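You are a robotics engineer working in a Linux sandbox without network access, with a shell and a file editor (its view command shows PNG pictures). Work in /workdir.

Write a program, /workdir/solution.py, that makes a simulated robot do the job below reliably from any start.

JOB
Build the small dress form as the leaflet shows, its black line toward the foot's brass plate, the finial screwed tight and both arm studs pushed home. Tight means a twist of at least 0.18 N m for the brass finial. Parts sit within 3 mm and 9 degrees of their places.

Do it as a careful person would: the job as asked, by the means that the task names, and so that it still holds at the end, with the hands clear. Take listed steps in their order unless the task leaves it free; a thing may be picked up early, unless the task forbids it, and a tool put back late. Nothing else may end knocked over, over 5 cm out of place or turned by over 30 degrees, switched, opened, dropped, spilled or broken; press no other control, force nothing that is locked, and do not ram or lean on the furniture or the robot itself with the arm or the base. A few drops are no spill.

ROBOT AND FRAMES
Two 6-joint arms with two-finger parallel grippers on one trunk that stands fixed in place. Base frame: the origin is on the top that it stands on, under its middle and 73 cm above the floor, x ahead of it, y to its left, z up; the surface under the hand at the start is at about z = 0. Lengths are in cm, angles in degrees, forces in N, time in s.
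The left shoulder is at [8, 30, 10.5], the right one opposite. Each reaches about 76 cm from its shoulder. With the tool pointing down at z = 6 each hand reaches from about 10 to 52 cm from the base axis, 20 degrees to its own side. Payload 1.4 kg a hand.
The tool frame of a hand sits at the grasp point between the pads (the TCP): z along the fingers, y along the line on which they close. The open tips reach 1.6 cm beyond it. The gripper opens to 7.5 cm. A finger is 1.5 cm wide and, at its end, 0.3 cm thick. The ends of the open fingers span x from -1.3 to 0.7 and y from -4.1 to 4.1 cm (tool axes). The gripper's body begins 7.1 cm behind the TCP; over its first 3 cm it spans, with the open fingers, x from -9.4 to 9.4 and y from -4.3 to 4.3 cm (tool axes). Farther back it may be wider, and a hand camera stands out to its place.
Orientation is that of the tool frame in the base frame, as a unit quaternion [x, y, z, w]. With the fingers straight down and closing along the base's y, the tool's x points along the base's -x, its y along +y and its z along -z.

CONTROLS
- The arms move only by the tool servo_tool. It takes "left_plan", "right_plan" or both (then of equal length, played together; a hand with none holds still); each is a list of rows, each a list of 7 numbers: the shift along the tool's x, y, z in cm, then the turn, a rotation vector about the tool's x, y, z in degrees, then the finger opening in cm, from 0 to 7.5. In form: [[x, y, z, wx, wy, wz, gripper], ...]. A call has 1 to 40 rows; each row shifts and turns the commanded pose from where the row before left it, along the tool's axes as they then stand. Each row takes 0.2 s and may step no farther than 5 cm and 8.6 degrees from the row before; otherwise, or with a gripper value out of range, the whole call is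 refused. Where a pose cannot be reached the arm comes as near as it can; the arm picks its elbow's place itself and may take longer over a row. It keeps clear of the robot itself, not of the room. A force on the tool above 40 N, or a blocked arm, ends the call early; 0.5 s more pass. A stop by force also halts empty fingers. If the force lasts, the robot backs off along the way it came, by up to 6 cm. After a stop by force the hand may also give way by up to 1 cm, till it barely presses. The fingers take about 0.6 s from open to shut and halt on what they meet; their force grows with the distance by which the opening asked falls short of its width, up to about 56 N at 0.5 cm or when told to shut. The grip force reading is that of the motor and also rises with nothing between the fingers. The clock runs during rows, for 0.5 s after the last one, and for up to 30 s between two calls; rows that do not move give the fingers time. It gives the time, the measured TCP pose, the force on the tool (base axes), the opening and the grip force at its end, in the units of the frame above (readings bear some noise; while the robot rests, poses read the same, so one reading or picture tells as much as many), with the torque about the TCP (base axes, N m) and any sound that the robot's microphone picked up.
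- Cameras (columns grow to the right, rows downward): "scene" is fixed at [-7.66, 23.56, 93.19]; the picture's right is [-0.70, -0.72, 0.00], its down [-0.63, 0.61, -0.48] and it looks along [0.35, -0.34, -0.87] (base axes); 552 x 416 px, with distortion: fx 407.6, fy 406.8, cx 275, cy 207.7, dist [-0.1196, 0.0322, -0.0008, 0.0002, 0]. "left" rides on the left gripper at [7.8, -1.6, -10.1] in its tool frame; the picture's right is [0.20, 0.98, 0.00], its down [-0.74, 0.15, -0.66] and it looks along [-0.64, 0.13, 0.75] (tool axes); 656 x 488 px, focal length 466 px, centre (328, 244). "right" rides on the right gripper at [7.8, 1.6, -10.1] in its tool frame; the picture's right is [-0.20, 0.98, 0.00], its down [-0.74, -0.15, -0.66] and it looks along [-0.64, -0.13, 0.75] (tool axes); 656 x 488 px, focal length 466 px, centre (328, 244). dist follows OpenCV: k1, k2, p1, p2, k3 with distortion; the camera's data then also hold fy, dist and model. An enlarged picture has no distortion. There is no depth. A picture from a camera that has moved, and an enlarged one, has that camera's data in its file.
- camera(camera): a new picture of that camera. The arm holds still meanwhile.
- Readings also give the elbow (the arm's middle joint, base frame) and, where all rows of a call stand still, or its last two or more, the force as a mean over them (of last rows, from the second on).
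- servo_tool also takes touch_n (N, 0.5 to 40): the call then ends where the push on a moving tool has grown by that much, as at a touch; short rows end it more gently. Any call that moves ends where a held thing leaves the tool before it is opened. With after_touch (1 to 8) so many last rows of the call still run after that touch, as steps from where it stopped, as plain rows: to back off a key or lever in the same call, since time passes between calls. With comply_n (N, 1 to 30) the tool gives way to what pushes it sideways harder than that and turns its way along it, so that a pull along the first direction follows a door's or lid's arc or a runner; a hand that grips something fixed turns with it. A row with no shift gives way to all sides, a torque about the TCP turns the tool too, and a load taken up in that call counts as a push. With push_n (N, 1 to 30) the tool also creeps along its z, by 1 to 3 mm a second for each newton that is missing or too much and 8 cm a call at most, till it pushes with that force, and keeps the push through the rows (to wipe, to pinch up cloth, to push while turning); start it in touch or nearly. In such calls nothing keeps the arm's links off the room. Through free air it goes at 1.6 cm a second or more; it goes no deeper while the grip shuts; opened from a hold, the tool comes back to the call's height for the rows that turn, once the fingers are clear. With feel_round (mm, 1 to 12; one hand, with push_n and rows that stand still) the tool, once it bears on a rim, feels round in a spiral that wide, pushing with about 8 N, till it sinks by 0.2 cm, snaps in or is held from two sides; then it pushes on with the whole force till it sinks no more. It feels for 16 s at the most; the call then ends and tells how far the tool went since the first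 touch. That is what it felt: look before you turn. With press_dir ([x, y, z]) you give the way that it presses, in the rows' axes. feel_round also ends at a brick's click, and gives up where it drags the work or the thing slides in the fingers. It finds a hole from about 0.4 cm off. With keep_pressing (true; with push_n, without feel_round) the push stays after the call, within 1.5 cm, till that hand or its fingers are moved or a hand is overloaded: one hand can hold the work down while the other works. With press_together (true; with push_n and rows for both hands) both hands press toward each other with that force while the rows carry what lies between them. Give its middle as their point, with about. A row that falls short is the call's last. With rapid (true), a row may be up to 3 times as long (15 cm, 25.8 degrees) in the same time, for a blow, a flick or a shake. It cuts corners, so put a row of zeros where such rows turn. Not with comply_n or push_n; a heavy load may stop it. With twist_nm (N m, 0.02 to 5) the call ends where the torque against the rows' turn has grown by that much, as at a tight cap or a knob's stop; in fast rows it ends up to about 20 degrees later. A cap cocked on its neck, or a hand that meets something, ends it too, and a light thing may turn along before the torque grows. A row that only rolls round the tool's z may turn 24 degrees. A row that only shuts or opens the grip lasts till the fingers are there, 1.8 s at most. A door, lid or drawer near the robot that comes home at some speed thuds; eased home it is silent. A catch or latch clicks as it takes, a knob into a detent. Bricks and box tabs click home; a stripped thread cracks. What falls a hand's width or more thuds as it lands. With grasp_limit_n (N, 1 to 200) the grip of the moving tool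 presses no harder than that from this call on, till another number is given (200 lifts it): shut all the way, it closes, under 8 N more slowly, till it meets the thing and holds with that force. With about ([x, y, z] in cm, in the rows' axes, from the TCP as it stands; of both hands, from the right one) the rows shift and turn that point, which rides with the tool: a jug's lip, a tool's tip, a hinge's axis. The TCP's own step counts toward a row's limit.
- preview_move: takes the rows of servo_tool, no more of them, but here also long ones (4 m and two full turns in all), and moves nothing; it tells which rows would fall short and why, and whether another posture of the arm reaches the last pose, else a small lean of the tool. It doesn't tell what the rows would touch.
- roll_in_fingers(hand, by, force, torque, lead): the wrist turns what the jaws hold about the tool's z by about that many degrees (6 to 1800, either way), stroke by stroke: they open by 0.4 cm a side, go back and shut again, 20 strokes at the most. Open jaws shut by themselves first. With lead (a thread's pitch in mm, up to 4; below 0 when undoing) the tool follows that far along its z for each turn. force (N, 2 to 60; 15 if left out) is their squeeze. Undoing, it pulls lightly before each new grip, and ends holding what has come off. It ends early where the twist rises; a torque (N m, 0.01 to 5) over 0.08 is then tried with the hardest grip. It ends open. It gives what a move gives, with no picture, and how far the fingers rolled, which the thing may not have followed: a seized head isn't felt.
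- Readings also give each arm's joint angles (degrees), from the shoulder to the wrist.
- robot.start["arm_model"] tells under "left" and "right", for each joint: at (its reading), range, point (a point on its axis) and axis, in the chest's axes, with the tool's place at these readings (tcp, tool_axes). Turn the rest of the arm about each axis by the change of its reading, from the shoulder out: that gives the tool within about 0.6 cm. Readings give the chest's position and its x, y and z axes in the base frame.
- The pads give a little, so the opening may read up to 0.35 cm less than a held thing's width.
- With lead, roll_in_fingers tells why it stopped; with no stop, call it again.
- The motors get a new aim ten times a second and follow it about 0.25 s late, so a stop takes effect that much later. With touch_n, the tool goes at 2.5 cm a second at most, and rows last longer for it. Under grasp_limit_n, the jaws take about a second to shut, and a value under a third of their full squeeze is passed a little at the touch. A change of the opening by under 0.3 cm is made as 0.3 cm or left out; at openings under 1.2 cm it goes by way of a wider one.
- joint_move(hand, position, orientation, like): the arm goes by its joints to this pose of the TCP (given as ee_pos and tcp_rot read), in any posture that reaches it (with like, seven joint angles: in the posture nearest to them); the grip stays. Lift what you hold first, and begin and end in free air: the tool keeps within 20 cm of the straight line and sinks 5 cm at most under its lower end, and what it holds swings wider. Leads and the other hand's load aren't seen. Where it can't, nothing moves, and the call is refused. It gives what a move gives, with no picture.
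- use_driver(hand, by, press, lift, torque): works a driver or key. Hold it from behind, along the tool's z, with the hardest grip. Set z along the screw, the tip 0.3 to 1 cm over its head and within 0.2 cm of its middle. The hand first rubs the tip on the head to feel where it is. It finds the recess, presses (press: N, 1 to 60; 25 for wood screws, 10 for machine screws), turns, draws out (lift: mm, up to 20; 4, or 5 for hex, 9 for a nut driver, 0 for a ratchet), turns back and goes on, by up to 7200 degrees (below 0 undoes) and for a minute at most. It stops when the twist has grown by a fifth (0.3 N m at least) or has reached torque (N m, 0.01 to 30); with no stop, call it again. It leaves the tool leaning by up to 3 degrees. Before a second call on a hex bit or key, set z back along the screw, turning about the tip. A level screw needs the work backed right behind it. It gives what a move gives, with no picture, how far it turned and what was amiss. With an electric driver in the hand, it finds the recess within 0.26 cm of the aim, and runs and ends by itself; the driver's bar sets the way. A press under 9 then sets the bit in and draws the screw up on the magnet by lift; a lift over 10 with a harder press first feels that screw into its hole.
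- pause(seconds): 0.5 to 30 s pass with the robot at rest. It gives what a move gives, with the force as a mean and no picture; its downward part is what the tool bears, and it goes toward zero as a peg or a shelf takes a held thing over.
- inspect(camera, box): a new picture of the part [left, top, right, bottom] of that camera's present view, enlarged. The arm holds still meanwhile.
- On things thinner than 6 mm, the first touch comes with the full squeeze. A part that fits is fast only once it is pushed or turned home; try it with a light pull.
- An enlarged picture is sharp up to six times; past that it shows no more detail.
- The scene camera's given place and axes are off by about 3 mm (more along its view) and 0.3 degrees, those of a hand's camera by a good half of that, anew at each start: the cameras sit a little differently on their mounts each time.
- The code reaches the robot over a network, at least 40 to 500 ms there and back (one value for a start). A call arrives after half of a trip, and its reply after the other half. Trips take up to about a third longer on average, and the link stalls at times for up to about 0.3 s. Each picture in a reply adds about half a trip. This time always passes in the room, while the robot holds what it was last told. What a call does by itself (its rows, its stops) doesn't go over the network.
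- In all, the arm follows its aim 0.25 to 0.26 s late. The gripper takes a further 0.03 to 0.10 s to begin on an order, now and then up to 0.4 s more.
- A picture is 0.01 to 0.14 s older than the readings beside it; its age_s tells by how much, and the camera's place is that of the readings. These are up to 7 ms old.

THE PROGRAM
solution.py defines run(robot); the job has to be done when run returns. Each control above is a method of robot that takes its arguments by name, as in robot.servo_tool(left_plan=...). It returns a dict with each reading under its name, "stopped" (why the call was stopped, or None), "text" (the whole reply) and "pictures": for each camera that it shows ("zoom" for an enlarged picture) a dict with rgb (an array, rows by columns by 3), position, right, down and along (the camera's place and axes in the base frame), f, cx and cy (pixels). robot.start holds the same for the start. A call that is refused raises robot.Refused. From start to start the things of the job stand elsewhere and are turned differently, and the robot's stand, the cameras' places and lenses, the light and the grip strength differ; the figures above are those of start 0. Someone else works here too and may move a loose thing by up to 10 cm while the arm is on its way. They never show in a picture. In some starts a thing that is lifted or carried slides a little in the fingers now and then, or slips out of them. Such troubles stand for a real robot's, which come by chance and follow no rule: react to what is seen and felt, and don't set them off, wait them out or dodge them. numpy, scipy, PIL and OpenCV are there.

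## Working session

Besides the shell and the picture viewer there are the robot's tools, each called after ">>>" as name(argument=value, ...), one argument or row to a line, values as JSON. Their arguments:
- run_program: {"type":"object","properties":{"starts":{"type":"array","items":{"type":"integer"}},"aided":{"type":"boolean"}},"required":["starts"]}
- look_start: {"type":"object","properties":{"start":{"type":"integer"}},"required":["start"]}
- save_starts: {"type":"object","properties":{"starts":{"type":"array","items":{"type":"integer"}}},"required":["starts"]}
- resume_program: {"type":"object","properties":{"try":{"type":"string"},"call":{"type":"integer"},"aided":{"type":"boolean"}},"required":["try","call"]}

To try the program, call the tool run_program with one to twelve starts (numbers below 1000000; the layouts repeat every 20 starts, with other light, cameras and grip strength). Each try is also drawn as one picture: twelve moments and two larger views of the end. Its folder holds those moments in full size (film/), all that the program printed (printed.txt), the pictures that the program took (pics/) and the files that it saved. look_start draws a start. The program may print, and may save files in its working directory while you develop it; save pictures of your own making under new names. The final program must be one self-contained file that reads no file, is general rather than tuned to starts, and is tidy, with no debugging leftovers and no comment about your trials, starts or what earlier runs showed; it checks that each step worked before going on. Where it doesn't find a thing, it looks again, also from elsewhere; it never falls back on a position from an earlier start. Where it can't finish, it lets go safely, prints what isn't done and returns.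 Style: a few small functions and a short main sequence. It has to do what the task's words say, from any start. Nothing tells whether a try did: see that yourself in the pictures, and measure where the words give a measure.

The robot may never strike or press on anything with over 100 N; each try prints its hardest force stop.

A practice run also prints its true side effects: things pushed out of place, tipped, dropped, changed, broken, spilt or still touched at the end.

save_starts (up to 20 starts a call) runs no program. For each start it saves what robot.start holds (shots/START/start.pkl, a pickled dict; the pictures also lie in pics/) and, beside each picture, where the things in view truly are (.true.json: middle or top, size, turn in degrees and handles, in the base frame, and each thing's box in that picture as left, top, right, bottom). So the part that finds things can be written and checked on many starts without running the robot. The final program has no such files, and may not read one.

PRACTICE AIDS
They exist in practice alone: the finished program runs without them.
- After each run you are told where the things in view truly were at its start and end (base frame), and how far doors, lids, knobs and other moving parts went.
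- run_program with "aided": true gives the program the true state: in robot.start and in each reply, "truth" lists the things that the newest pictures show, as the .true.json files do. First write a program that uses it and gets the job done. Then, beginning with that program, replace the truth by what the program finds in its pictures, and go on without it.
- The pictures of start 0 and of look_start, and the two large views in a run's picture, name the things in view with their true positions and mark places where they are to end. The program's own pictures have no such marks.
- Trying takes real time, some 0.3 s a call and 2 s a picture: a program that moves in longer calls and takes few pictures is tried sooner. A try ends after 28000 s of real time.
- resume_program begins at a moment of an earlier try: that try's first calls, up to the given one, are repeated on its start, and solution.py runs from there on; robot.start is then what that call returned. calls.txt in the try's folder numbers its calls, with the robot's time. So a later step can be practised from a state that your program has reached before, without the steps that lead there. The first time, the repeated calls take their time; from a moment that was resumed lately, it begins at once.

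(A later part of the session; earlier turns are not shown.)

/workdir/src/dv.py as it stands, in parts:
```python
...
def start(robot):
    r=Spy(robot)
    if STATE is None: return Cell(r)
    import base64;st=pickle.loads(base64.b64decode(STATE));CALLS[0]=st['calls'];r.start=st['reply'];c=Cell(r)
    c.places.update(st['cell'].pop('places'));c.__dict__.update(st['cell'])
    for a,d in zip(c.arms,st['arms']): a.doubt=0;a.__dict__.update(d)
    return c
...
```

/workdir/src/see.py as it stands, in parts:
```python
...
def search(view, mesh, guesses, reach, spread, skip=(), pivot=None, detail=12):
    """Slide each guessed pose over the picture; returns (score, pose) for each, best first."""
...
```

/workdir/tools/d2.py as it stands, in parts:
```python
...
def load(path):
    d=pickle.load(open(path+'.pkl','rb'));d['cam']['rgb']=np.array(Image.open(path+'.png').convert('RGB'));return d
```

```bash
cd /workdir; cat src/kin.py src/dv.py; cat runs/047_start71/log.txt | head -20; cat runs/047_start71/printed.txt | tail -20; ls runs/047_start71 runs/047_start71/pics | head -40
```

```text
import re
from collections import namedtuple
from contextlib import contextmanager, suppress
from copy import copy
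from functools import cached_property, partial

import cv2
import numpy as np
from scipy.linalg import block_diag
from scipy.optimize import least_squares
from scipy.spatial.distance import cdist
from scipy.spatial.transform import Rotation

BASE = {"left": np.array([6.0, 30.0, 10.5]), "right": np.array([6.0, -30.0, 10.5])}
UPPER, FORE, FORE_BEND, WRIST = 26.4, np.hypot(24.5, 6.0), np.degrees(np.arctan2(6.0, 24.5)), 7.4
TOOL = np.array([4.4, 0.0, 16.63])
Q_LOW = np.array([-148.0, -88, 2, -88, -88, -118])
Q_HIGH = np.array([148.0, 118, 175, 88, 88, 118])


def rot(axis, degrees):
    """Rotation matrices about x (0), y (1) or z (2); degrees may be an array."""
    a = np.radians(degrees)
    m = np.zeros(np.shape(a) + (3, 3))
    i, j = (axis + 1) % 3, (axis + 2) % 3
    m[..., axis, axis] = 1
    m[..., i, i] = m[..., j, j] = np.cos(a)
    m[..., j, i] = np.sin(a)
    m[..., i, j] = -np.sin(a)
    return m


def pose(position=(0, 0, 0), rotation=np.eye(3)):
    shape = np.broadcast_shapes(np.shape(position)[:-1], np.shape(rotation)[:-2])
    m = np.zeros(shape + (4, 4))
    m[..., :3, :3], m[..., :3, 3], m[..., 3, 3] = rotation, position, 1
    return m


def up(height):
    return pose(np.multiply.outer(height, [0, 0, 1]))


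def inv(m):
    return np.linalg.inv(m)


def unit(vector):
    return vector / np.linalg.norm(vector)


def rotvec(rotation):
    return Rotation.from_matrix(rotation[..., :3, :3]).as_rotvec(degrees=True)


def turn(vector):
    return Rotation.from_rotvec(vector, degrees=True).as_matrix()


def apply(frames, points):
    return np.asarray(points, float) @ np.swapaxes(frames[..., :3, :3], -1, -2) + frames[..., None, :3, 3]


def between(a, b, shares):
    step = inv(a) @ b
    shares = np.asarray(shares)[:, None]
    return a @ pose(step[:3, 3] * shares, turn(rotvec(step) * shares))


def gap(a, b):
    step = inv(a) @ b
    return np.linalg.norm(step[..., :3, 3], axis=-1), np.linalg.norm(rotvec(step), axis=-1)


def heading_of(frame):
    return np.degrees(np.arctan2(frame[..., 1, 0], frame[..., 0, 0]))


def wrap(degrees, period=360):
    return (degrees + period / 2) % period - period / 2


def chain(hand, q):
    """Shoulder, elbow, wrist and hand joint places and the tool pose for joint angles q."""
    q = np.asarray(q, float)
    r = rot(2, q[..., 0])
    shoulder = BASE[hand] + r @ [2.0, 0, 0]
    r = r @ rot(1, q[..., 1])
    elbow = shoulder + r @ [0, 0, UPPER]
    r = r @ rot(1, q[..., 2])
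    wrist = elbow + r @ [-6.0, 0, 24.5]
    r = r @ rot(1, q[..., 3])
    root = wrist + r @ [0, 0, WRIST]
    r = r @ rot(0, q[..., 4]) @ rot(2, q[..., 5])
    return shoulder, elbow, wrist, root, pose(root + r @ TOOL, r)


def forward(hand, q):
    return chain(hand, q)[4]


def inverse(hand, tool):
    """Joint angles for tool poses, and their room to the nearest limit in degrees."""
    r = tool[..., :3, :3]
    root = tool[..., :3, 3] - r @ TOOL - BASE[hand]
    yaw = np.degrees(np.arctan2(root[..., 1], root[..., 0]))
    r = rot(2, -yaw) @ r
    side = np.degrees(np.arcsin(np.clip(-r[..., 1, 2], -1, 1)))
    pitch = np.arctan2(r[..., 0, 2], r[..., 2, 2])
    pitch = (pitch + np.pi / 4) % (2 * np.pi) - np.pi / 4
    roll = np.degrees(np.arctan2(r[..., 1, 0], r[..., 1, 1]))
    out = np.hypot(root[..., 0], root[..., 1]) - 2.0 - WRIST * np.sin(pitch)
    up = root[..., 2] - WRIST * np.cos(pitch)
    cosine = (out**2 + up**2 - UPPER**2 - FORE**2) / (2 * UPPER * FORE)
    bend = np.arccos(np.clip(cosine, -1, 1))
    shoulder = np.degrees(np.arctan2(out, up) - np.arctan2(FORE * np.sin(bend), UPPER + FORE * np.cos(bend)))
    elbow = np.degrees(bend) + FORE_BEND
    q = np.stack([yaw, shoulder, elbow, np.degrees(pitch) - shoulder - elbow, side, roll], -1)
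    room = np.minimum(q - Q_LOW, Q_HIGH - q).min(-1)
    return q, np.minimum(room, (0.95 - cosine) * 100)


def jacobian(hand, q, point=None):
    """Motion of a point on the tool (m) and the tool's turn (rad) for each radian of each joint."""
    tool, moved = forward(hand, q), forward(hand, q + 0.01 * np.eye(6))
    point = np.r_[tool[:3, 3] if point is None else point, 1]
    step = moved @ inv(tool)
    return np.c_[(step @ point - point)[:, :3] / 100, np.radians(rotvec(step))].T / np.radians(0.01)
import pickle,time
from PIL import Image
np.set_printoptions(precision=2,suppress=True,linewidth=200)
NAMES={'black foot':'foot','turned stem':'stem','brass finial':'finial','dress form leaflet':'leaflet','parts holder':'holder'}
def tname(t): return NAMES.get(t['name'],t['name'].replace(' section',''))
def tpose(t):
    n=tname(t);return pose(t['centre'],rot(2,t['yaw']))@pose([0,.2 if n=='bust' else 0,-t['size'][2]/2])
def truths(r): return {tname(t):tpose(t) for t in r.get('truth',[]) if 'stud' not in t['name']}
def tr(r,n): return [(t['centre'],t['yaw'],t['tilt']) for t in r.get('truth',[]) if tname(t)==n]
def extra(r): return [l for l in r['text'].split('\n') if not l.startswith(('left_','right_','chest','t:','left joints','right joints','stops so far'))]
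def dev_reply(a):
    e=extra(a.reply)
    if e: dev_log('   !',a.hand,a.reply.get('t'),str(e)[:150],quiet='short' in str(e))
def proj(c,P):
    d=np.asarray(P,float)-c['position'];z=d@c['along'];x=d@c['right']/z;y=d@c['down']/z
    if 'dist' in c:
        k=c['dist'];r2=x*x+y*y;g=1+k[0]*r2+k[1]*r2*r2;x,y=x*g,y*g
    return np.stack([c['cx']+c['f']*x,c['cy']+c.get('fy',c['f'])*y],-1),z
def snap(robot,name,cam,box=None,**extra):
    r=robot.camera(camera=cam) if box is None else robot.inspect(camera=cam,box=[int(b) for b in box])
    p=r['pictures'][cam if box is None else 'zoom']
    Image.fromarray(p['rgb']).save(name+'.png')
    pickle.dump(dict(cam={k:v for k,v in p.items() if k!='rgb'},r={k:v for k,v in r.items() if k!='pictures'},**extra),open(name+'.pkl','wb'))
    return r
def mount0(h):
    s=1 if h=='right' else -1
    M=np.array([[-.2*s,.98,0],[-.74,-.15*s,-.66],[-.64,-.13*s,.755]]).T
    return pose([7.8,1.6*s,-10.1],Rotation.from_matrix(M).as_matrix())
def draw(view,items,im=None,skip=None):
    im=view.rgb.copy() if im is None else im
    for mesh,P,col,*sk in items:
        pts=visible_outline(view,mesh,P,sk)[0]
        for u in view.project(pts): cv2.circle(im,tuple((u*16).round().astype(int)),14,col,-1,cv2.LINE_AA,4)
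    return im
def label(im,s): cv2.putText(im,s,(4,22),0,0.7,(0,0,0),4);cv2.putText(im,s,(4,22),0,0.7,(255,255,0),2);return im
def dev_view(a,v): pass
def save_view(name,v,**extra):
    Image.fromarray(v.rgb).save(name+'.png',compress_level=1);pickle.dump(dict({k:x for k,x in v.__dict__.items() if k not in('rgb','blocked')},**extra),open(name+'.pkl','wb'))
def load_view(name):
    v=View.__new__(View);v.__dict__.update(pickle.load(open(name+'.pkl','rb')));v.rgb=np.array(Image.open(name+'.png').convert('RGB'));v.blocked=None;return v
OPT=[]
def dev_options(o): OPT.append(sorted(o,key=lambda x:-x[1].score))
def fmt(a): return f'{a:.2f}' if isinstance(a,(float,np.floating)) else str(a)
def dev_log(*a,quiet=False):
    s=' '.join(map(fmt,a));open('log.txt','a').write(s+'\n')
    if not quiet and str(a[0]) not in('sight',' cost','mount'): print(s)
PV=["every row is in reach"]
def dev_preview(a,r):
    k=''.join(c for c in r['text'] if not c.isdigit())
    if k not in PV: PV.append(k);print('PREVIEW',{k:v for k,v in r.items() if k not in('truth',)})
NF=[0]
def dev_fit(view,name,f,mesh=None,skip=None):
    NF[0]+=1;im=view.rgb.copy();pts=visible_outline(view,mesh or MESHES[name],f.pose,skip or (name,))[0]
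    for u in view.project(pts): cv2.circle(im,tuple((u*16).round().astype(int)),12,(255,0,255),-1,cv2.LINE_AA,4)
    Image.fromarray(label(im[::-1,::-1].copy(),f'{NF[0]} {name} {f.score:.2f}')).save(f'f{NF[0]:03}.jpg',quality=88)
TRUE={};RAW={};CALLS=[0];STATE=None
class Spy:
    def __init__(s,robot): s.r=robot;s.start=robot.start;s.Refused=robot.Refused;s.note(robot.start)
    def note(s,r):
        TRUE.update(truths(r));RAW.update({tname(t):t for t in r.get('truth',[])})
    def __getattr__(s,k):
        def g(**kw):
            CALLS[0]+=1;r=getattr(s.r,k)(**kw);s.note(r);return r
        return g
KEEP=('errors','mount','given_mount','held','hold','load','weight','bias','force','command','posture','opening','barred','doubt')
def checkpoint(c,tag):
    st=dict(calls=CALLS[0],cell={k:v for k,v in c.__dict__.items() if k not in('robot','left','right','arms','scene')},arms=[{k:getattr(a,k) for k in KEEP} for a in c.arms],reply={k:v for k,v in c.left.reply.items() if k!='pictures'})
    pickle.dump(st,open(f'ck_{tag.replace(" ","_")}.pkl','wb'));dev_log('CK',tag,CALLS[0],c.left.reply['t'],quiet=True)
def start(robot):
    r=Spy(robot)
    if STATE is None: return Cell(r)
    import base64;st=pickle.loads(base64.b64decode(STATE));CALLS[0]=st['calls'];r.start=st['reply'];c=Cell(r)
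    c.places.update(st['cell'].pop('places'));c.__dict__.update(st['cell'])
    for a,d in zip(c.arms,st['arms']): a.doubt=0;a.__dict__.update(d)
    return c
def truly(c,*names,cams=('scene','right','left')):
    o={}
    for cam in cams:
        for t in c.robot.camera(camera=cam).get('truth',[]):
            if tname(t) in names: o.setdefault(tname(t),(t['centre'],t['yaw'],t['tilt']))
        if len(o)==len(names): break
    return o
def true_studs(c):
    if not RAW: return
    T=[t for cam in ('right','left') for t in c.robot.camera(camera=cam).get('truth',[])];S=[t for t in T if tname(t)=='shoulder']
    if S: return sorted({(*((np.array(t['centre'])-S[0]['centre'])@rot(2,S[0]['yaw'])).round(2).tolist(),t['tilt']) for t in T if 'stud' in t['name'] and t['centre'][2]>10}),S[0]['centre'],S[0]['tilt']
NT=[0]
def dev_trouble(c,t):
    import traceback
    NT[0]+=1;dev_log('TROUBLE',NT[0],CALLS[0],c.left.reply['t'],t,'<',' '.join(f.name for f in traceback.extract_tb(t.__traceback__)[1:]))
    for cam in('scene','left','right'): snap(c.robot,f't{NT[0]}{cam}',cam)
    if NT[0]>=MAXT: raise SystemExit
MAXT=8
def dev_end(c): pass
  blob [35.2 18.8] 6.18 [('foot', 0, 0.64), ('holder', 0, 0.0)]
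  blob [64. 38.] 5.56 [('foot', 0, 0.0), ('holder', 0, 0.0)]
  blob [42.8 -1.2] 5.09 [('holder', 0, 0.56), ('foot', 0, 0.0)]
  blob [49.6 50.4] 4.88 [('hip', 0, 0.8), ('hem plate', 0, 0.51), ('foot', 0, 0.0)]
  blob [53.2 38.8] 4.72 [('foot', 0, 0.0), ('holder', 0, 0.0), ('hem plate', 0, 0.0)]
  blob [13.2  3.6] 4.33 [('foot', 0, 0.0), ('holder', 0, 0.0), ('hem plate', 0, 0.0)]
  blob [ 46.8 -18. ] 4.03 [('waist', 0, 0.63), ('holder', 0, 0.6), ('hip', 0, 0.36)]
  blob [33.6 40. ] 3.43 [('bust', 0, 0.79), ('hem plate', 0, 0.39), ('hip', 0, 0.36)]
  blob [19.6 35.6] 3.05 [('rib', 0, 0.8), ('foot', 0, 0.0), ('holder', 0, 0.0)]
  blob [ 49.2 -26.8] 2.92 [('waist', 0, 0.64), ('rib', 1, 0.38), ('bust', 1, 0.34)]
  blob [21.2 20. ] 2.88 [('hem plate', 0, 0.67), ('hip', 0, 0.46), ('bust', 0, 0.35)]
  blob [53.2 23.2] 2.63 [('foot', 0, 0.0), ('holder', 0, 0.0), ('hem plate', 0, 0.0)]
  blob [53.2 17.6] 2.63 [('foot', 0, 0.0), ('holder', 0, 0.0), ('hem plate', 0, 0.0)]
  blob [53.2 30.4] 2.51 [('foot', 0, 0.0), ('holder', 0, 0.0), ('hem plate', 0, 0.0)]
  blob [24.4  0. ] 1.62 [('neck plate', 0, 0.6), ('hem plate', 0, 0.0), ('hip', 0, 0.0)]
  blob [0.4 7.2] 1.49 [('shoulder', 0, 0.23), ('hip', 0, 0.21), ('hem plate', 0, 0.0)]
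  blob [52.   3.2] 1.37 [('hem plate', 0, 0.0), ('hip', 0, 0.0), ('waist', 0, 0.0)]
  blob [23.6  5.2] 1.37 [('finial', 0, 0.67), ('neck plate', 0, 0.59), ('hem plate', 0, 0.0)]
  blob [22.  10.8] 1.17 [('hem plate', 0, 0.68), ('finial', 0, 0.67), ('hip', 0, 0.0)]
  blob [35.2 19.2] 6.24 [('foot', 0, 0.67), ('holder', 0, 0.0)]
  File "solution.py", line 2597, in run
    persist(cell, *step)
    ~~~~~~~^^^^^^^^^^^^^
  File "solution.py", line 2560, in persist
    return step(cell, *names)
  File "solution.py", line 1258, in survey
    calibrate(arm)
    ~~~~~~~~~^^^^^
  File "solution.py", line 1134, in calibrate
    counts = in_frame(arm, tools, things, steep=0.5).sum(1)
             ~~~~~~~~^^^^^^^^^^^^^^^^^^^^^^^^^^^^^^^
  File "solution.py", line 1123, in in_frame
    x, y, z = np.moveaxis(apply(inv(cameras), points), -1, 0)
                          ~~~~~^^^^^^^^^^^^^^^^^^^^^^
  File "solution.py", line 61, in apply
    return np.asarray(points, float) @ np.swapaxes(frames[..., :3, :3], -1, -2) + frames[..., None, :3, 3]
           ~~~~~~~~~~~~~~~~~~~~~~~~~~^~~~~~~~~~~~~~~~~~~~~~~~~~~~~~~~~~~~~~~~~~
ValueError: matmul: Input operand 1 has a mismatch in its core dimension 0, with gufunc signature (n?,k),(k,m?)->(n?,m?) (size 3 is different from 0)
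runs/047_start71:
calls.txt
film
film.png
log.txt
pics
printed.txt
solution.py

runs/047_start71/pics:
000_left.json
000_left.png
000_right.json
000_right.png
000_scene.json
000_scene.png
001_scene.json
001_scene.png
002_scene.json
002_scene.png
003_scene.json
003_scene.png
004_scene.json
004_scene.png
005_zoom.json
005_zoom.png
006_zoom.json
006_zoom.png
007_zoom.json
007_zoom.png
008_zoom.json
008_zoom.png
009_zoom.json
009_zoom.png
010_zoom.json
010_zoom.png
011_zoom.json
011_zoom.png
012_zoom.json
012_zoom.png
```

```bash
cd /workdir; cat src/calib.py src/survey.py; sed -n 20,60p runs/047_start71/log.txt | cut -c1-220
```

```text
# ---------------------------------------------------------------- calibration

ERROR_SPREAD = np.array([0.7, 0.7, 0.9, 2.5, 2.5, 2.5, 1.2, 0.8, 0.25])


def calibrate_mount(arm, views):
    """Where the camera really sits on the hand, from the open fingers in its pictures."""
    views = [copy(view) for view in views]
    for view in views:
        view.camera, view.blocked = arm.given_mount, lambda eye, points, skip: points[:, 2] < -5
    guesses = pose(np.outer([0, -0.3, 0.3, -0.6, 0.6], arm.given_mount[:3, 2]))
    fingers = fit(views, Mesh(finger_solids(arm.width)), guesses, 0.7, (0.25, 0.25, 0.25, 0.02, 0.02, 0.02))
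    dev_log("mount", arm.hand, fingers.score, fingers.pose[:3, 3])  #dev
    if fingers.score > 0.35:
        arm.mount = inv(fingers.pose) @ arm.given_mount


def sights_in(arm, view, covariance):
    """For each thing that a view shows well: the joint readings, points on the thing and where the camera has them."""
    view.camera = arm.tool_at(view.q) @ arm.mount
    maybe = [arm.errors, *RANDOM.multivariate_normal(arm.errors, covariance, 2 + int(np.trace(covariance)))]
    moves = np.array([view.camera @ inv(arm.tool_at(view.q, errors) @ arm.mount) for errors in maybe])
    for name in STANDING:
        place = arm.places.get(name)
        if name in arm.places and view.shows(apply(moves, place[:3, 3] + [0, 0, 1])[:, 0], (name, *RACKED)).any():
            group = company(arm.places, name)
            found = fit([view], joined(group), moves @ place, 2.5, (0.8, 0.8, 0.8, 2, 2, 4), group, detail=8)
            if found.score + 0.1 * (name in DIM_EDGED) > 0.55 and found.seen > 0.5:
                points = visible_outline(view, joined(group), found.pose, group, 0.1)[0]
                yield view.q, apply(place @ inv(found.pose), points), apply(inv(view.camera), points)


def sight_miss(arm, errors, q, points, seen):
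    expected = apply(inv(arm.tool_at(q, errors) @ arm.mount), points)
    miss = (expected - seen * expected[:, 2:] / seen[:, 2:])[:, :2] / (0.1 + 0.005 * seen[:, 2:])
    return miss.ravel() / np.sqrt(len(points))


def solve_errors(arm, sights):
    """Set the arm's errors to what most sights agree on; returns their covariance and the sights that agree."""
    def misses(errors, leeway):
        each = [sight_miss(arm, errors, *sight) for sight in sights]
        return np.concatenate([errors / ERROR_SPREAD] + [miss / (1 + miss @ miss / leeway**2)**0.4 for miss in each])

    for leeway in (10, 3):
        solution = least_squares(misses, arm.errors, args=(leeway,), ftol=1e-4)
        arm.errors = solution.x
    agreeing = [sight for sight in sights if np.linalg.norm(sight_miss(arm, arm.errors, *sight)) < 3]
    return inv(solution.jac.T @ solution.jac), agreeing


def viewpoints(arm, count=6000):
    """Tool poses, well clear of everything, from which the hand's camera looks at the table."""
    azimuth, out = RANDOM.uniform(-110, 110, count), RANDOM.uniform(12, 55, count)
    spots = (BASE[arm.hand] + rot(2, azimuth)[:, :, 0] * out[:, None]) * [1, 1, 0]
    spots[:, 2] = RANDOM.uniform(9, 28, count)
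    tools = tool_pose(spots, azimuth + RANDOM.uniform(-115, 115, count), RANDOM.uniform(-35, 45, count))
    return tools[arm.fits(tools, room=3, opening=7.5)]


def in_frame(arm, tools, points, steep=0.0):
    """For each tool pose and point, whether the hand's camera has the point in the open part of its picture."""
    cameras = tools @ arm.mount
    x, y, z = np.moveaxis(apply(inv(cameras), points), -1, 0)
    above = (cameras[:, 2, 3:] - points[:, 2]) / np.sqrt(x**2 + y**2 + z**2)
    return (np.abs(x) < 0.55 * z) & (y > -0.42 * z) & (y < -0.08 * z) & (z < 60) & (above > steep)


def calibrate(arm):
    """Find an arm's joint errors from hand pictures of the things at their known places."""
    arm.jaws(7.5)
    calibrate_mount(arm, [arm.look()])
    tools = viewpoints(arm, 20000)
    things = np.array([arm.places[name][:3, 3] for name in STANDING if name in arm.places])
    counts = in_frame(arm, tools, things, steep=0.5).sum(1)
    tools = tools[counts >= min(2, counts.max())]
    visited, views, sights, covariance = [arm.q], [], [], np.diag(ERROR_SPREAD**2)
    for _ in range(16):
        tool = tools[cdist(arm.joints(tools)[0], visited).min(1).argsort()[int(0.96 * len(tools))]]
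        visited.append(arm.joints(tool)[0])
        with suppress(OutOfReach):
            arm.travel(tool)
        views.append(arm.look())
        if len(views) == 2:
            calibrate_mount(arm, views)
        sights += sights_in(arm, views[-1], covariance)
        covariance, agreeing = solve_errors(arm, sights)
        dev_log("sight", arm.hand, len(sights), len(agreeing), arm.errors)  #dev
        if len(agreeing) >= 14 and len({tuple(sight[0]) for sight in agreeing}) >= 7:
            break
    if len(agreeing) < 6:
        raise Trouble(f"the {arm.hand} hand's camera does not make out the things on the table")
    arm.doubt = 0.0


# ---------------------------------------------------------------- looking round

STANDING = ("foot", "holder", *LOOSE)
NEIGHBOURHOOD = np.array([(x, y, 1.7) for x in range(-15, 16, 3) for y in range(-15, 16, 3) if np.hypot(x, y) < 15])


def clear_in(view, points):
    """Whether a view shows the table all round each point."""
    around = points[:, None] + [(x, y, 0) for x in (-3, 0, 3) for y in (-3, 0, 3)]
    return view.shows(around.reshape(-1, 3)).reshape(-1, 9).all(1)


class Search:
    """Looks for things, each given with what rides on it; meanwhile the arms keep off the places not yet seen."""

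    def __init__(self, cell, groups, likely=TABLE_CELLS, tipped=()):
        self.cell, self.groups, self.seen = cell, groups, []
        self.unseen = self.likely = likely
        self.kinds = [*((name, 0) for name in STANDING), *tipped]
        self.meshes = {**MESHES, **{name: joined(group) for name, group in groups.items()}}

    @property
    def missing(self):
        return [name for name in self.groups if name not in self.cell.places]

    def forget(self, names):
        for member in [member for name in names for member in self.groups[name]]:
            self.cell.places.pop(member, None)

    def enter(self, view, names, seen):
        """Add a view's sightings to those so far, and give each thing the best one that no other has claimed."""
        places = self.cell.places
        self.forget(names)
        for name, found in sightings(view, places, self.meshes, self.kinds):
            if found.score > 0.48 and unit(view.eye - found.pose[:3, 3])[2] > 0.42:
                seen.append((name, found))
                dev_log("seen", name, found.score, found.pose[:3, 3], quiet=True)  #dev
        for name, found in sorted(seen, key=lambda item: -item[1].score):
            place = perch(places, name, middle_of(name, found.pose)) @ settled(name, found.pose)
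            if name in names and name not in places and free_space(places, middle_of(name, place)) > 0.35:
                put(places, self.groups[name], place)

    def cross_off(self, done):
        self.unseen = self.unseen[~done & (free_space(self.cell.places, self.unseen) > 0.25)]
        roomy = (free_space(self.cell.places, self.unseen) > 4) & (free_space({}, self.unseen) > 12)
        tops = np.where(roomy & any("column" in self.groups[name] for name in self.missing), 26, 3)
        for arm in self.cell.arms:
            arm.hazards = np.c_[self.unseen[:, :2], tops] if self.missing else []

    def from_above(self):
        shown = self.cell.scene.shows(self.unseen)
        if shown.any():
            self.enter(self.cell.overview(self.unseen[shown]), self.groups, self.seen)
        self.cross_off(clear_in(self.cell.scene, self.unseen))

    def from_above_again(self, rounds=3):
        for _ in range(rounds):
            if self.missing:
                for arm in self.cell.arms:
                    stand_aside(arm, self.cell.scene.eye, self.unseen[~self.cell.scene.shows(self.unseen)])
                self.from_above()

    def from_hands(self, looks=24):
        for look in range(looks):
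            if not self.missing:
                return
            arm = self.cell.arms[look // 2 % 2]
            rest(arm.other)
            tools = viewpoints(arm)
            among = cdist(self.unseen, [place[:3, 3] for place in arm.places.values()]).min(1, initial=99)
            worth = np.exp(-among / 15) / (1 + 4 * self.cell.scene.shows(self.unseen))
            tools = tools[np.argsort(in_frame(arm, tools, self.unseen, steep=0.55) @ worth)[-20:]]
            hidden = [behind_things(arm.places, eye, self.unseen, ()) for eye in (tools @ arm.mount)[:, :3, 3]]
            covered = in_frame(arm, tools, self.unseen, steep=0.55) > hidden
            if not covered.any():
                self.unseen = self.unseen if look % 4 else self.likely
                continue
            best = (covered @ worth).argmax()
            arm.travel(tools[best])
            arm.jaws(7.5)
            self.enter(arm.look(), self.missing, [])
            dev_log("hand search", arm.hand, len(self.unseen), covered[best].sum(), self.missing, quiet=True)  #dev
            self.cross_off(covered[best])


def survey(cell):
    """Find everything and calibrate both arms."""
    if "leaflet" not in cell.places:
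        leaflet = find_leaflet(cell.scene)
        if leaflet.score < 0.5:
            raise Trouble("cannot find the leaflet")
        cell.places["leaflet"] = leaflet.pose
    hunt = Search(cell, {name: {name: np.eye(4), **(RACKED if name == "holder" else {})} for name in STANDING})
    hunt.from_above()
    for arm in cell.arms:
        if arm.mount is None and arm.width > 7:
            arm.anchor()
            rise(arm)
    hunt.from_above_again()
    dev_log("missing", hunt.missing, quiet=True)  #dev
    for arm in cell.arms:
        if arm.doubt:
            rest(arm.other)
            calibrate(arm)
    hunt.from_hands()
    if hunt.missing:
        raise Trouble("cannot find: " + ", ".join(hunt.missing))
    corners = [place[:2, 3] for place in cell.places.values()] + [base[:2] for base in BASE.values()]
    cell.top, cell.holder_place = cv2.convexHull(np.array(corners, "f4")), cell.places["holder"]


def company(places, name):
    """The things that sit together with this one on the holder or the foot, each as it sits on the first."""
    group = [name]
    for carrier, members in (("holder", RACKED), ("foot", (*SEATS, *STUDS))):
        if carrier in places:
            offsets = {other: (places[other] - places[carrier])[:3, 3] for other in members if other in places}
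            riders = [other for other, (x, y, z) in offsets.items()
                      if np.hypot(x, y) < 5.8 and z > (0.6 if other == "column" else 3.2)]
            group = [carrier, *riders] if name in (carrier, *riders) else group
    return {member: inv(places[group[0]]) @ places[member] for member in group}


def put(places, group, place):
    places.update({member: place @ at for member, at in group.items()})


def find_again(cell, name):
    """Look for a thing that has left its place, nearby first."""
    group = company(cell.places, name)
    name, before = next(iter(group)), {member: cell.places[member] for member in group}
    tipped = [(name, pitch) for pitch in PITCHES[name] if 0 < pitch < 180 + (name in (*cell.fallen, *STUDS))]
    try:
        for near, looks in ((before[name][:3, 3] * [1, 1, 0] + NEIGHBOURHOOD, 6), (TABLE_CELLS, 20)):
            for arm in cell.arms:
                stand_aside(arm, cell.scene.eye, near)
            hunt = Search(cell, {name: group}, near, tipped)
            hunt.forget([name])
            hunt.from_above()
            hunt.from_hands(looks)
            if not hunt.missing:
                if pitch_of(cell.places[name]) > 45:
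                    cell.fallen.add(name)
                if name == "holder" and name not in cell.fallen:
                    cell.holder_place = cell.places[name]
                dev_log("found again", name, cell.places[name][:3, 3], pitch_of(cell.places[name]))  #dev
                return
        raise Trouble(f"cannot find the {name}")
    finally:
        cell.places.update({**before, **cell.places})
        for arm in cell.arms:
            arm.hazards = []
  blob [35.2 19.2] 6.24 [('foot', 0, 0.67), ('holder', 0, 0.0)]
  blob [42.4 -1.2] 5.34 [('holder', 0, 0.56), ('foot', 0, 0.0)]
  blob [49.6 50.4] 4.88 [('hip', 0, 0.8), ('hem plate', 0, 0.49), ('foot', 0, 0.0)]
  blob [53.2 38.8] 4.75 [('foot', 0, 0.0), ('holder', 0, 0.0), ('hem plate', 0, 0.0)]
  blob [11.6  6.8] 4.29 [('foot', 0, 0.0), ('holder', 0, 0.0), ('hem plate', 0, 0.0)]
  blob [ 46.8 -17.6] 4.19 [('waist', 0, 0.63), ('holder', 0, 0.59), ('rib', 0, 0.35)]
  blob [ 49.2 -26.8] 2.92 [('waist', 0, 0.58), ('bust', 0, 0.37), ('rib', 1, 0.35)]
  blob [53.2 30.4] 2.63 [('foot', 0, 0.0), ('holder', 0, 0.0), ('hem plate', 0, 0.0)]
  blob [53.2 24.8] 2.63 [('foot', 0, 0.0), ('holder', 0, 0.0), ('hem plate', 0, 0.0)]
  blob [53.2 19.2] 2.63 [('foot', 0, 0.0), ('holder', 0, 0.0), ('hem plate', 0, 0.0)]
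  blob [53.2 13.6] 2.63 [('foot', 0, 0.0), ('holder', 0, 0.0), ('hem plate', 0, 0.0)]
  blob [ 8. 16.] 2.62 [('foot', 0, 0.0), ('holder', 0, 0.0), ('hem plate', 0, 0.0)]
  blob [21.6 18.4] 2.58 [('hem plate', 0, 0.71), ('hip', 0, 0.48), ('rib', 0, 0.4)]
  blob [20.4 -9.2] 2.57 [('neck', 0, 0.69), ('neck plate', 0, 0.2), ('foot', 0, 0.0)]
  blob [52.8  5.6] 2.23 [('holder', 0, 0.0), ('hem plate', 0, 0.0), ('hip', 0, 0.0)]
  blob [36.8 37.6] 2.00 [('bust', 0, 0.74), ('rib', 0, 0.37), ('hem plate', 0, 0.36)]
  blob [34.8 41.6] 1.71 [('bust', 0, 0.74), ('rib', 0, 0.37), ('hem plate', 0, 0.35)]
  blob [24.4  0. ] 1.62 [('neck plate', 0, 0.61), ('hem plate', 0, 0.0), ('hip', 0, 0.0)]
  blob [ 26.  -25.6] 1.62 [('stem', 0, 0.59), ('neck plate', 0, 0.54), ('neck', 0, 0.17)]
  blob [ 28.  -33.2] 1.54 [('stem', 0, 0.61), ('neck plate', 0, 0.55), ('neck', 0, 0.17)]
  blob [ 24.8 -20.8] 1.53 [('stem', 0, 0.59), ('neck plate', 0, 0.36), ('neck', 0, 0.17)]
  blob [0.8 7.2] 1.41 [('shoulder', 0, 0.23), ('hem plate', 0, 0.0), ('hip', 0, 0.0)]
  blob [23.6  5.2] 1.37 [('finial', 0, 0.68), ('neck plate', 0, 0.6), ('hem plate', 0, 0.0)]
  blob [22.  10.8] 1.17 [('hem plate', 0, 0.71), ('finial', 0, 0.68), ('rib', 0, 0.41)]
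  blob [ 59.6 -35.2] 0.62 [('stem', 0, 0.0), ('neck', 0, 0.0), ('neck plate', 0, 0.0)]
  blob [35.2 19.2] 6.24 [('foot', 0, 0.67), ('holder', 0, 0.0)]
  blob [42.  -0.8] 5.10 [('holder', 0, 0.55), ('foot', 0, 0.0)]
  blob [49.6 50.4] 4.88 [('hip', 0, 0.8), ('hem plate', 0, 0.51), ('foot', 0, 0.0)]
  blob [53.2 38.8] 4.74 [('foot', 0, 0.0), ('holder', 0, 0.0), ('hem plate', 0, 0.0)]
  blob [13.6  2.4] 4.29 [('foot', 0, 0.0), ('holder', 0, 0.0), ('hem plate', 0, 0.0)]
  blob [ 46.8 -18. ] 4.03 [('waist', 0, 0.62), ('holder', 0, 0.59), ('hip', 0, 0.34)]
  blob [ 49.2 -26.8] 2.92 [('waist', 0, 0.63), ('rib', 0, 0.35), ('bust', 0, 0.34)]
  blob [53.2 30.4] 2.63 [('neck plate', 0, 0.19), ('foot', 0, 0.0), ('holder', 0, 0.0)]
  blob [53.2 24.8] 2.63 [('foot', 0, 0.0), ('holder', 0, 0.0), ('hem plate', 0, 0.0)]
  blob [53.2 19.2] 2.63 [('foot', 0, 0.0), ('holder', 0, 0.0), ('hem plate', 0, 0.0)]
  blob [53.2 13.6] 2.63 [('foot', 0, 0.0), ('holder', 0, 0.0), ('hem plate', 0, 0.0)]
  blob [21.6 18.4] 2.58 [('hem plate', 0, 0.71), ('hip', 0, 0.46), ('rib', 0, 0.42)]
  blob [52.8  5.6] 2.23 [('shoulder', 0, 0.27), ('holder', 0, 0.0), ('hem plate', 0, 0.0)]
  blob [36.8 37.6] 2.00 [('bust', 0, 0.74), ('rib', 0, 0.38), ('hem plate', 0, 0.34)]
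  blob [34.8 41.6] 1.71 [('bust', 0, 0.74), ('rib', 0, 0.38), ('hem plate', 0, 0.36)]
  blob [24.4  0. ] 1.62 [('neck plate', 0, 0.62), ('stem', 0, 0.32), ('hem plate', 0, 0.0)]
```

View /workdir/runs/047_start71/pics/004_scene.png

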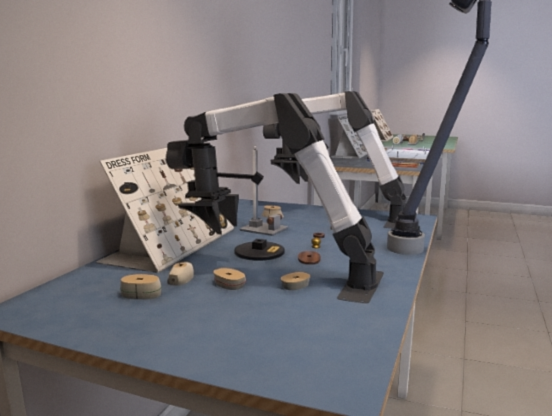

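```bash
cd /workdir; cat > /tmp/cams.py <<'E'
import json,glob,re,numpy as np
seen={}
for f in glob.glob('runs/*/pics/000_scene.json')+glob.glob('shots/*/pics/000_scene.json'):
    m=re.search(r'start(\d+)|shots/(\d+)',f);s=int(m[1] or m[2]);seen[s]=json.load(open(f))
for s in sorted(seen):
    c=seen[s];p=np.array(c['position']);d=p-[30,0,0]
    print(s,p.round(),'el %.0f dist %.0f f %.0f'%(np.degrees(np.arcsin(d[2]/np.linalg.norm(d))),np.linalg.norm(d),c['f']),end=' | ' if s%2==0 else '\n')
E
python3 /tmp/cams.py; cat src/find.py
```

```text
0 [-8. 24. 93.] el 65 dist 103 f 408 | 1 [ 5. 57. 89.] el 55 dist 109 f 344
2 [-10. -39. 135.] el 68 dist 146 f 500 | 3 [-48. -66.  91.] el 42 dist 136 f 500
4 [-18.  28.  91.] el 59 dist 107 f 405 | 5 [-28. -47.  88.] el 50 dist 115 f 467
6 [-75. -96. 113.] el 39 dist 182 f 500 | 7 [-21. -34.  93.] el 56 dist 111 f 474
8 [ -8. -15. 143.] el 74 dist 149 f 500 | 9 [-25.  83.  95.] el 44 dist 137 f 500
10 [ -3.  11. 103.] el 71 dist 108 f 471 | 11 [-74. -92. 108.] el 38 dist 176 f 500
12 [ -7. -33.  91.] el 62 dist 104 f 465 | 13 [ -54. -103.  134.] el 45 dist 188 f 500
14 [-49.  64. 101.] el 45 dist 143 f 500 | 15 [  8.  -3. 106.] el 78 dist 108 f 343
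16 [-13.  64. 114.] el 56 dist 138 f 500 | 17 [-53. -89.  88.] el 36 dist 150 f 500
18 [-23.  61. 117.] el 56 dist 143 f 496 | 19 [-19.  36.  95.] el 57 dist 112 f 438
21 [ 6. 52. 94.] el 59 dist 110 f 343
22 [ -7. -46. 134.] el 66 dist 146 f 500 | 23 [-48. -64. 149.] el 56 dist 180 f 500
24 [-8. 41. 87.] el 58 dist 104 f 436 | 25 [-39.  65. 116.] el 51 dist 150 f 500
26 [-17. -59.  74.] el 44 dist 106 f 466 | 27 [-18. -55.  78.] el 47 dist 107 f 428
28 [-22.  47.  74.] el 46 dist 102 f 466 | 30 [-37.   8.  79.] el 49 dist 104 f 466 | 31 [ -6.  31. 143.] el 72 dist 151 f 500
32 [-24.  98. 153.] el 54 dist 190 f 500 | 35 [-16.  42.  87.] el 54 dist 107 f 414
40 [-0. 29. 93.] el 66 dist 102 f 399 | 41 [-17.  58. 124.] el 59 dist 145 f 500
42 [ -54. -151.  162.] el 43 dist 237 f 500 | 43 [-16.  26. 139.] el 69 dist 149 f 500
44 [-3. 33. 95.] el 64 dist 106 f 424 | 45 [-36.  67. 117.] el 51 dist 150 f 500
46 [-39. -67. 107.] el 48 dist 144 f 500 | 47 [-28. -38.  86.] el 51 dist 111 f 476
48 [ -32. -118.  136.] el 46 dist 191 f 500 | 49 [-17.  68. 114.] el 54 dist 141 f 500
50 [-72. -14. 145.] el 55 dist 178 f 500 | 51 [-19. -46.  78.] el 49 dist 103 f 499
52 [ -3. -36.  92.] el 62 dist 104 f 464 | 53 [-39. -94. 149.] el 52 dist 189 f 500
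54 [-8. 40. 95.] el 60 dist 110 f 416 | 55 [-42.  70.  99.] el 45 dist 141 f 500
56 [-21.  28.  90.] el 57 dist 107 f 427 | 57 [ -85. -113.  100.] el 32 dist 189 f 500
58 [-11.  39.  92.] el 58 dist 108 f 383 | 59 [-36.  88. 149.] el 54 dist 185 f 500
63 [ 10.  24. 109.] el 74 dist 114 f 327
68 [ -8. -45. 139.] el 67 dist 151 f 500 | 71 [-14. 135.  42.] el 17 dist 148 f 500


# ---------------------------------------------------------------- finding things

# Lightness, warmth and greenness against the table's.
TINTS = {"foot": (-0.6, 0.3, 0), "holder": (-0.1, 0.25, 0), "stem": (-0.8, 0.63, -0.06), "neck": (-0.05, 0.25, 0),
         "hem plate": (-0.4, 0.75, -0.03), "neck plate": (-0.6, 0.68, 0), "finial": (-0.45, 1.0, 0.32),
         **dict.fromkeys(LINED, (0.05, 0.55, 0.05)), **dict.fromkeys(STUDS, (-0.7, 0.68, 0))}
TINT_SPREAD = np.array([0.3, 0.17, 0.065])
DIM_EDGED = ("foot", "holder", "stem", "finial")
ON_TABLE = (3, 3, 0.2, 0.6, 0.6, 12)
# How far a thing's axis can be from upright when it has come to rest; the first is the way that it is wanted.
PITCHES = {**dict.fromkeys(BLOCKS, (0,)), **dict.fromkeys(LINED, (0, 180)), **dict.fromkeys(STUDS, (66, 90, 180)),
           "stem": (0, 90, 180), "neck": (0, 93, 180), "neck plate": (0, 90), "finial": (0, 88)}


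def tint(rgb):
    return np.log(rgb + 5.0) @ np.array([[1 / 3, 1, -0.5], [1 / 3, 0, 1], [1 / 3, -1, -0.5]])


def table_tint(view):
    tints = tint(view.rgb[::8, ::8].reshape(-1, 3))
    tints = tints[tints[:, 0] > 4]
    return np.median(tints[tints[:, 1] <= np.percentile(tints[:, 1], 4) + 0.13], 0)


def upright(position, heading):
    return pose(np.asarray(position) * [1, 1, 0], rot(2, heading))


def pitch_of(place):
    return np.degrees(np.arccos(place[..., 2, 2].clip(-1, 1)))


def middle_of(name, place):
    return apply(place, [0, 0, np.mean(BLOCKS[name][0][5:])])[0]


def resting(name, position, heading, pitch):
    """The pose of a thing that touches the table, with its middle over a position."""
    tipped = pose(rotation=rot(1, pitch)) @ pose(-middle_of(name, np.eye(4)))
    lowest = apply(tipped, MESHES[name].edges[:, 0])[:, 2].min()
    return upright(position, heading) @ pose([0, 0, -lowest]) @ tipped


def settled(name, place):
    """The rest that a thing comes to from a pose."""
    pitch = min(PITCHES[name], key=lambda pitch: abs(pitch - pitch_of(place)))
    heading = heading_of(place[:, 2:]) if 45 < pitch < 135 else heading_of(place) + pitch
    return resting(name, middle_of(name, place), heading, pitch)


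def toppled(name, place):
    return pitch_of(settled(name, place)) > PITCHES[name][0] + 45


def pitch_for(name, place):
    """The pitch at which to set down a thing that is taken in this pose."""
    return pitch_of(settled(name, place)) if toppled(name, place) else PITCHES[name][0]


def perch(places, name, point):
    """The shift up onto the plate of the foot or the holder, for a small thing that is over one of them."""
    plates = [plate for plate in ("foot", "holder") if plate in places and name in (*ROUND, *STUDS)]
    under = [BLOCKS[plate][0][6] for plate in plates if free_space({plate: places[plate]}, np.r_[point[:2], 0.3]) < 0]
    return up(max(under, default=0))


def find_leaflet(view):
    """The leaflet is the bright face with print all over it."""
    grey = view.rgb.mean(2).astype("f4")
    paper = cv2.morphologyEx(grey, cv2.MORPH_CLOSE, np.ones((5, 5)))
    ink = np.argwhere((grey < 0.8 * paper) & (np.log(paper + 5) > table_tint(view)[0] + 0.25))[:, ::-1]
    ink = view.on_level(ink[::len(ink) // 1500 + 1], 13)
    ink = ink[view.shows(ink)]
    middle = ink[cdist(ink, ink).clip(0, 25).sum(1).argmin()]
    facing = np.degrees(np.arctan2(middle[1], middle[0])) - 90
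    guesses = upright(middle, facing + np.arange(-75, 76, 3))
    for reach in (14, 3):
        guesses = [place for _, place in search(view, MESHES["leaflet"], guesses, reach, ON_TABLE, detail=2)]
    return fit([view], MESHES["leaflet"], guesses[:8], 1.5, ON_TABLE)


def blobs(view, known, warm=0.15, height=1.0, apart=1.0):
    """Middles and radii of the patches over the table that are warmer in colour than it, apart from the known things."""
    grid = np.moveaxis(np.mgrid[-6:76:0.4, -80:80:0.4, 1:2], 0, -1)[:, :, 0] * [1, 1, height]
    colours = sample(view.rgb, view.project(grid))
    warmth = tint(cv2.GaussianBlur(colours.astype("f4"), (0, 0), 0.8))[..., 1] - table_tint(view)[1]
    seen = view.shows(grid[::2, ::2].reshape(-1, 3)).reshape(grid[::2, ::2].shape[:2])
    seen = (cv2.resize(seen.astype("u1"), grid.shape[1::-1]) > 0) & colours.any(-1)
    table = cv2.morphologyEx((seen & (warmth < 0.13)).astype("u1"), cv2.MORPH_OPEN, np.ones((5, 5)))
    if not table.any():
        return []
    top = cv2.fillConvexPoly(0 * table, cv2.convexHull(cv2.findNonZero(table)), 1)
    other = cv2.morphologyEx(top & seen & (warmth > warm), cv2.MORPH_CLOSE, np.ones((5, 5)))
    depth = 0.4 * cv2.GaussianBlur(cv2.distanceTransform(other, cv2.DIST_L2, 5), (0, 0), 1)
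    peaks = (depth > 0.6) & (depth == cv2.dilate(depth, np.ones((7, 7)))) & (free_space(known, grid) > apart)
    found = []
    for radius, *middle in sorted(np.c_[depth[peaks], grid[peaks]].tolist(), reverse=True):
        if all(np.linalg.norm(middle - before) > size + radius for before, size in found):
            found.append((np.array(middle), radius))
    return found


def tint_miss(view, name, place):
    """How far the colour inside a thing's outline is from what it should be, in spreads."""
    points = visible_outline(view, MESHES[name], place, (name,))[0]
    colour = np.median(sample(view.rgb, view.project(0.8 * points + 0.2 * points.mean(0))), 0)
    return np.linalg.norm((tint(colour) - table_tint(view) - TINTS[name]) / TINT_SPREAD)


def line_vote(view, name, place):
    """1 if the black line shows where this pose has it, -1 if that side is bare, 0 if it cannot be seen."""
    front = SHAPES[name][0][:-2, 36]
    heights = np.linspace(0.25, front[-1, 2] - 0.25, 20)
    line = np.c_[0 * heights, np.interp(heights, front[:, 2], front[:, 1]), heights]
    sight = apply(inv(place), view.eye) - line
    normals = np.cross([1, 0, 0], np.gradient(line, axis=0))
    facing = (normals * sight).sum(1) / np.linalg.norm(normals, axis=1) / np.linalg.norm(sight, axis=1)
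    line = line[(facing * view.scale(place[:3, 3]) > 4.5) & (facing > 0.2) & view.shows(apply(place, line), (name,))
                & ~MESHES[name].hides(sight[0] + line[0], line)]
    if len(line) < 7:
        return 0
    across = np.linspace(-0.8, 0.8, 33)
    band = apply(place, line[:, None] + np.c_[across, 0.05 * across**2, 0 * across])
    profile = sample(view.rgb, view.project(band)).mean((0, 2))
    dip = (1 - profile[7:-7] / (np.minimum(profile[:-14], profile[14:]) + 1)).max()
    dev_options([(dip, Fit(0, len(line), 0))])  #dev
    return int(dip > 0.18) - int(dip < 0.06)


def identify(view, known, name, mesh, middle, pitch):
    """The best fit of a thing that rests near a point, turned any way."""
    even = name in (*ROUND, *STUDS) and pitch % 180 == 0
    guesses = perch(known, name, middle) @ resting(name, middle, [0] if even else np.arange(0, 360, 12), pitch)
    starts = search(view, mesh, guesses, 1.5 + 0.6 * BLOCKS[name][0][3], ON_TABLE, (name,), detail=8)
    guesses = [nudge(place, middle_of(name, place), np.array([0, 0, 0, 0, 0, by]))
               for _, place in starts[:3] for by in ([0] if even else [-4, 0, 4])] or guesses
    found = fit([view], mesh, guesses, 0.7, ON_TABLE, (name,))
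    if pitch % 180:
        other_way = nudge(found.pose, middle_of(name, found.pose), np.array([0, 0, 0, 0, 0, 180]))
        found = max(found, fit([view], mesh, [other_way], 0.7, ON_TABLE, (name,)), key=lambda found: found.score)
    if found.score < 0.3 or found.seen < 0.5:
        return found._replace(score=0.0)
    miss = max(tint_miss(view, name, found.pose) - 2, 0)
    return found._replace(score=found.score + 0.1 * ((name in DIM_EDGED) - miss + found.seen - 1))


def sightings(view, known, meshes, kinds):
    """For each patch on the table, the name and fit that explain it best; kinds are the names and pitches to try."""
    found = []
    may_have_rolled = any(pitch for _, pitch in kinds)
    for middle, radius in blobs(view, known) + (blobs(view, known, 0.45, 1.7, 0.2) if may_have_rolled else []):
        options = [(name, identify(view, known, name, meshes[name], middle, pitch)) for name, pitch in kinds
                   if 0.35 * BLOCKS[name][0][3] < radius < BLOCKS[name][0][3] + 2]
        if options:
            found.append(max(options, key=lambda option: option[1].score))
            dev_log("  blob", middle[:2], radius, [(n, int(pitch_of(f.pose)), round(float(f.score), 2)) for n, f in sorted(options, key=lambda o: -o[1].score)[:3]], quiet=True)  #dev
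    return found
```

>>> save_starts(
  starts=[100,101,102,103,104,105,106,107,108,109,110,111,112,113,114,115,116,117,118,119],
)

```text
shots/100: start.pkl, pics/000_scene.true.json, pics/000_right.true.json, pics/000_left.true.json
shots/101: start.pkl, pics/000_scene.true.json, pics/000_right.true.json, pics/000_left.true.json
shots/102: start.pkl, pics/000_scene.true.json, pics/000_right.true.json, pics/000_left.true.json
shots/103: start.pkl, pics/000_scene.true.json, pics/000_right.true.json, pics/000_left.true.json
shots/104: start.pkl, pics/000_scene.true.json, pics/000_right.true.json, pics/000_left.true.json
shots/105: start.pkl, pics/000_scene.true.json, pics/000_right.true.json, pics/000_left.true.json
shots/106: start.pkl, pics/000_scene.true.json, pics/000_right.true.json, pics/000_left.true.json
shots/107: start.pkl, pics/000_scene.true.json, pics/000_right.true.json, pics/000_left.true.json
shots/108: start.pkl, pics/000_scene.true.json, pics/000_right.true.json, pics/000_left.true.json
shots/109: start.pkl, pics/000_scene.true.json, pics/000_right.true.json, pics/000_left.true.json
shots/110: start.pkl, pics/000_scene.true.json, pics/000_right.true.json, pics/000_left.true.json
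shots/111: start.pkl, pics/000_scene.true.json, pics/000_right.true.json, pics/000_left.true.json
shots/112: start.pkl, pics/000_scene.true.json, pics/000_right.true.json, pics/000_left.true.json
shots/113: start.pkl, pics/000_scene.true.json, pics/000_right.true.json, pics/000_left.true.json
shots/114: start.pkl, pics/000_scene.true.json, pics/000_right.true.json, pics/000_left.true.json
shots/115: start.pkl, pics/000_scene.true.json, pics/000_right.true.json, pics/000_left.true.json
shots/116: start.pkl, pics/000_scene.true.json, pics/000_right.true.json, pics/000_left.true.json
shots/117: start.pkl, pics/000_scene.true.json, pics/000_right.true.json, pics/000_left.true.json
shots/118: start.pkl, pics/000_scene.true.json, pics/000_right.true.json, pics/000_left.true.json
shots/119: start.pkl, pics/000_scene.true.json, pics/000_right.true.json, pics/000_left.true.json
```

>>> save_starts(
  starts=[120,121,122,123,124,125,126,127,128,129,130,131,132,133,134,135,136,137,138,139],
)

```text
shots/120: start.pkl, pics/000_scene.true.json, pics/000_right.true.json, pics/000_left.true.json
shots/121: start.pkl, pics/000_scene.true.json, pics/000_right.true.json, pics/000_left.true.json
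shots/122: start.pkl, pics/000_scene.true.json, pics/000_right.true.json, pics/000_left.true.json
shots/123: start.pkl, pics/000_scene.true.json, pics/000_right.true.json, pics/000_left.true.json
shots/124: start.pkl, pics/000_scene.true.json, pics/000_right.true.json, pics/000_left.true.json
shots/125: start.pkl, pics/000_scene.true.json, pics/000_right.true.json, pics/000_left.true.json
shots/126: start.pkl, pics/000_scene.true.json, pics/000_right.true.json, pics/000_left.true.json
shots/127: start.pkl, pics/000_scene.true.json, pics/000_right.true.json, pics/000_left.true.json
shots/128: start.pkl, pics/000_scene.true.json, pics/000_right.true.json, pics/000_left.true.json
start 129: the simulator could not run this start; take another
shots/130: start.pkl, pics/000_scene.true.json, pics/000_right.true.json, pics/000_left.true.json
shots/131: start.pkl, pics/000_scene.true.json, pics/000_right.true.json, pics/000_left.true.json
shots/132: start.pkl, pics/000_scene.true.json, pics/000_right.true.json, pics/000_left.true.json
shots/133: start.pkl, pics/000_scene.true.json, pics/000_right.true.json, pics/000_left.true.json
shots/134: start.pkl, pics/000_scene.true.json, pics/000_right.true.json, pics/000_left.true.json
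shots/135: start.pkl, pics/000_scene.true.json, pics/000_right.true.json, pics/000_left.true.json
shots/136: start.pkl, pics/000_scene.true.json, pics/000_right.true.json, pics/000_left.true.json
shots/137: start.pkl, pics/000_scene.true.json, pics/000_right.true.json, pics/000_left.true.json
shots/138: start.pkl, pics/000_scene.true.json, pics/000_right.true.json, pics/000_left.true.json
shots/139: start.pkl, pics/000_scene.true.json, pics/000_right.true.json, pics/000_left.true.json
```

>>> save_starts(
  starts=[140,141,142,143,144,145,146,147,148,149,150,151,152,153,154,155,156,157,158,159],
)

```text
shots/140: start.pkl, pics/000_scene.true.json, pics/000_right.true.json, pics/000_left.true.json
shots/141: start.pkl, pics/000_scene.true.json, pics/000_right.true.json, pics/000_left.true.json
shots/142: start.pkl, pics/000_scene.true.json, pics/000_right.true.json, pics/000_left.true.json
shots/143: start.pkl, pics/000_scene.true.json, pics/000_right.true.json, pics/000_left.true.json
shots/144: start.pkl, pics/000_scene.true.json, pics/000_right.true.json, pics/000_left.true.json
shots/145: start.pkl, pics/000_scene.true.json, pics/000_right.true.json, pics/000_left.true.json
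shots/146: start.pkl, pics/000_scene.true.json, pics/000_right.true.json, pics/000_left.true.json
shots/147: start.pkl, pics/000_scene.true.json, pics/000_right.true.json, pics/000_left.true.json
shots/148: start.pkl, pics/000_scene.true.json, pics/000_right.true.json, pics/000_left.true.json
shots/149: start.pkl, pics/000_scene.true.json, pics/000_right.true.json, pics/000_left.true.json
shots/150: start.pkl, pics/000_scene.true.json, pics/000_right.true.json, pics/000_left.true.json
shots/151: start.pkl, pics/000_scene.true.json, pics/000_right.true.json, pics/000_left.true.json
shots/152: start.pkl, pics/000_scene.true.json, pics/000_right.true.json, pics/000_left.true.json
shots/153: start.pkl, pics/000_scene.true.json, pics/000_right.true.json, pics/000_left.true.json
shots/154: start.pkl, pics/000_scene.true.json, pics/000_right.true.json, pics/000_left.true.json
shots/155: start.pkl, pics/000_scene.true.json, pics/000_right.true.json, pics/000_left.true.json
shots/156: start.pkl, pics/000_scene.true.json, pics/000_right.true.json, pics/000_left.true.json
shots/157: start.pkl, pics/000_scene.true.json, pics/000_right.true.json, pics/000_left.true.json
shots/158: start.pkl, pics/000_scene.true.json, pics/000_right.true.json, pics/000_left.true.json
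shots/159: start.pkl, pics/000_scene.true.json, pics/000_right.true.json, pics/000_left.true.json
```

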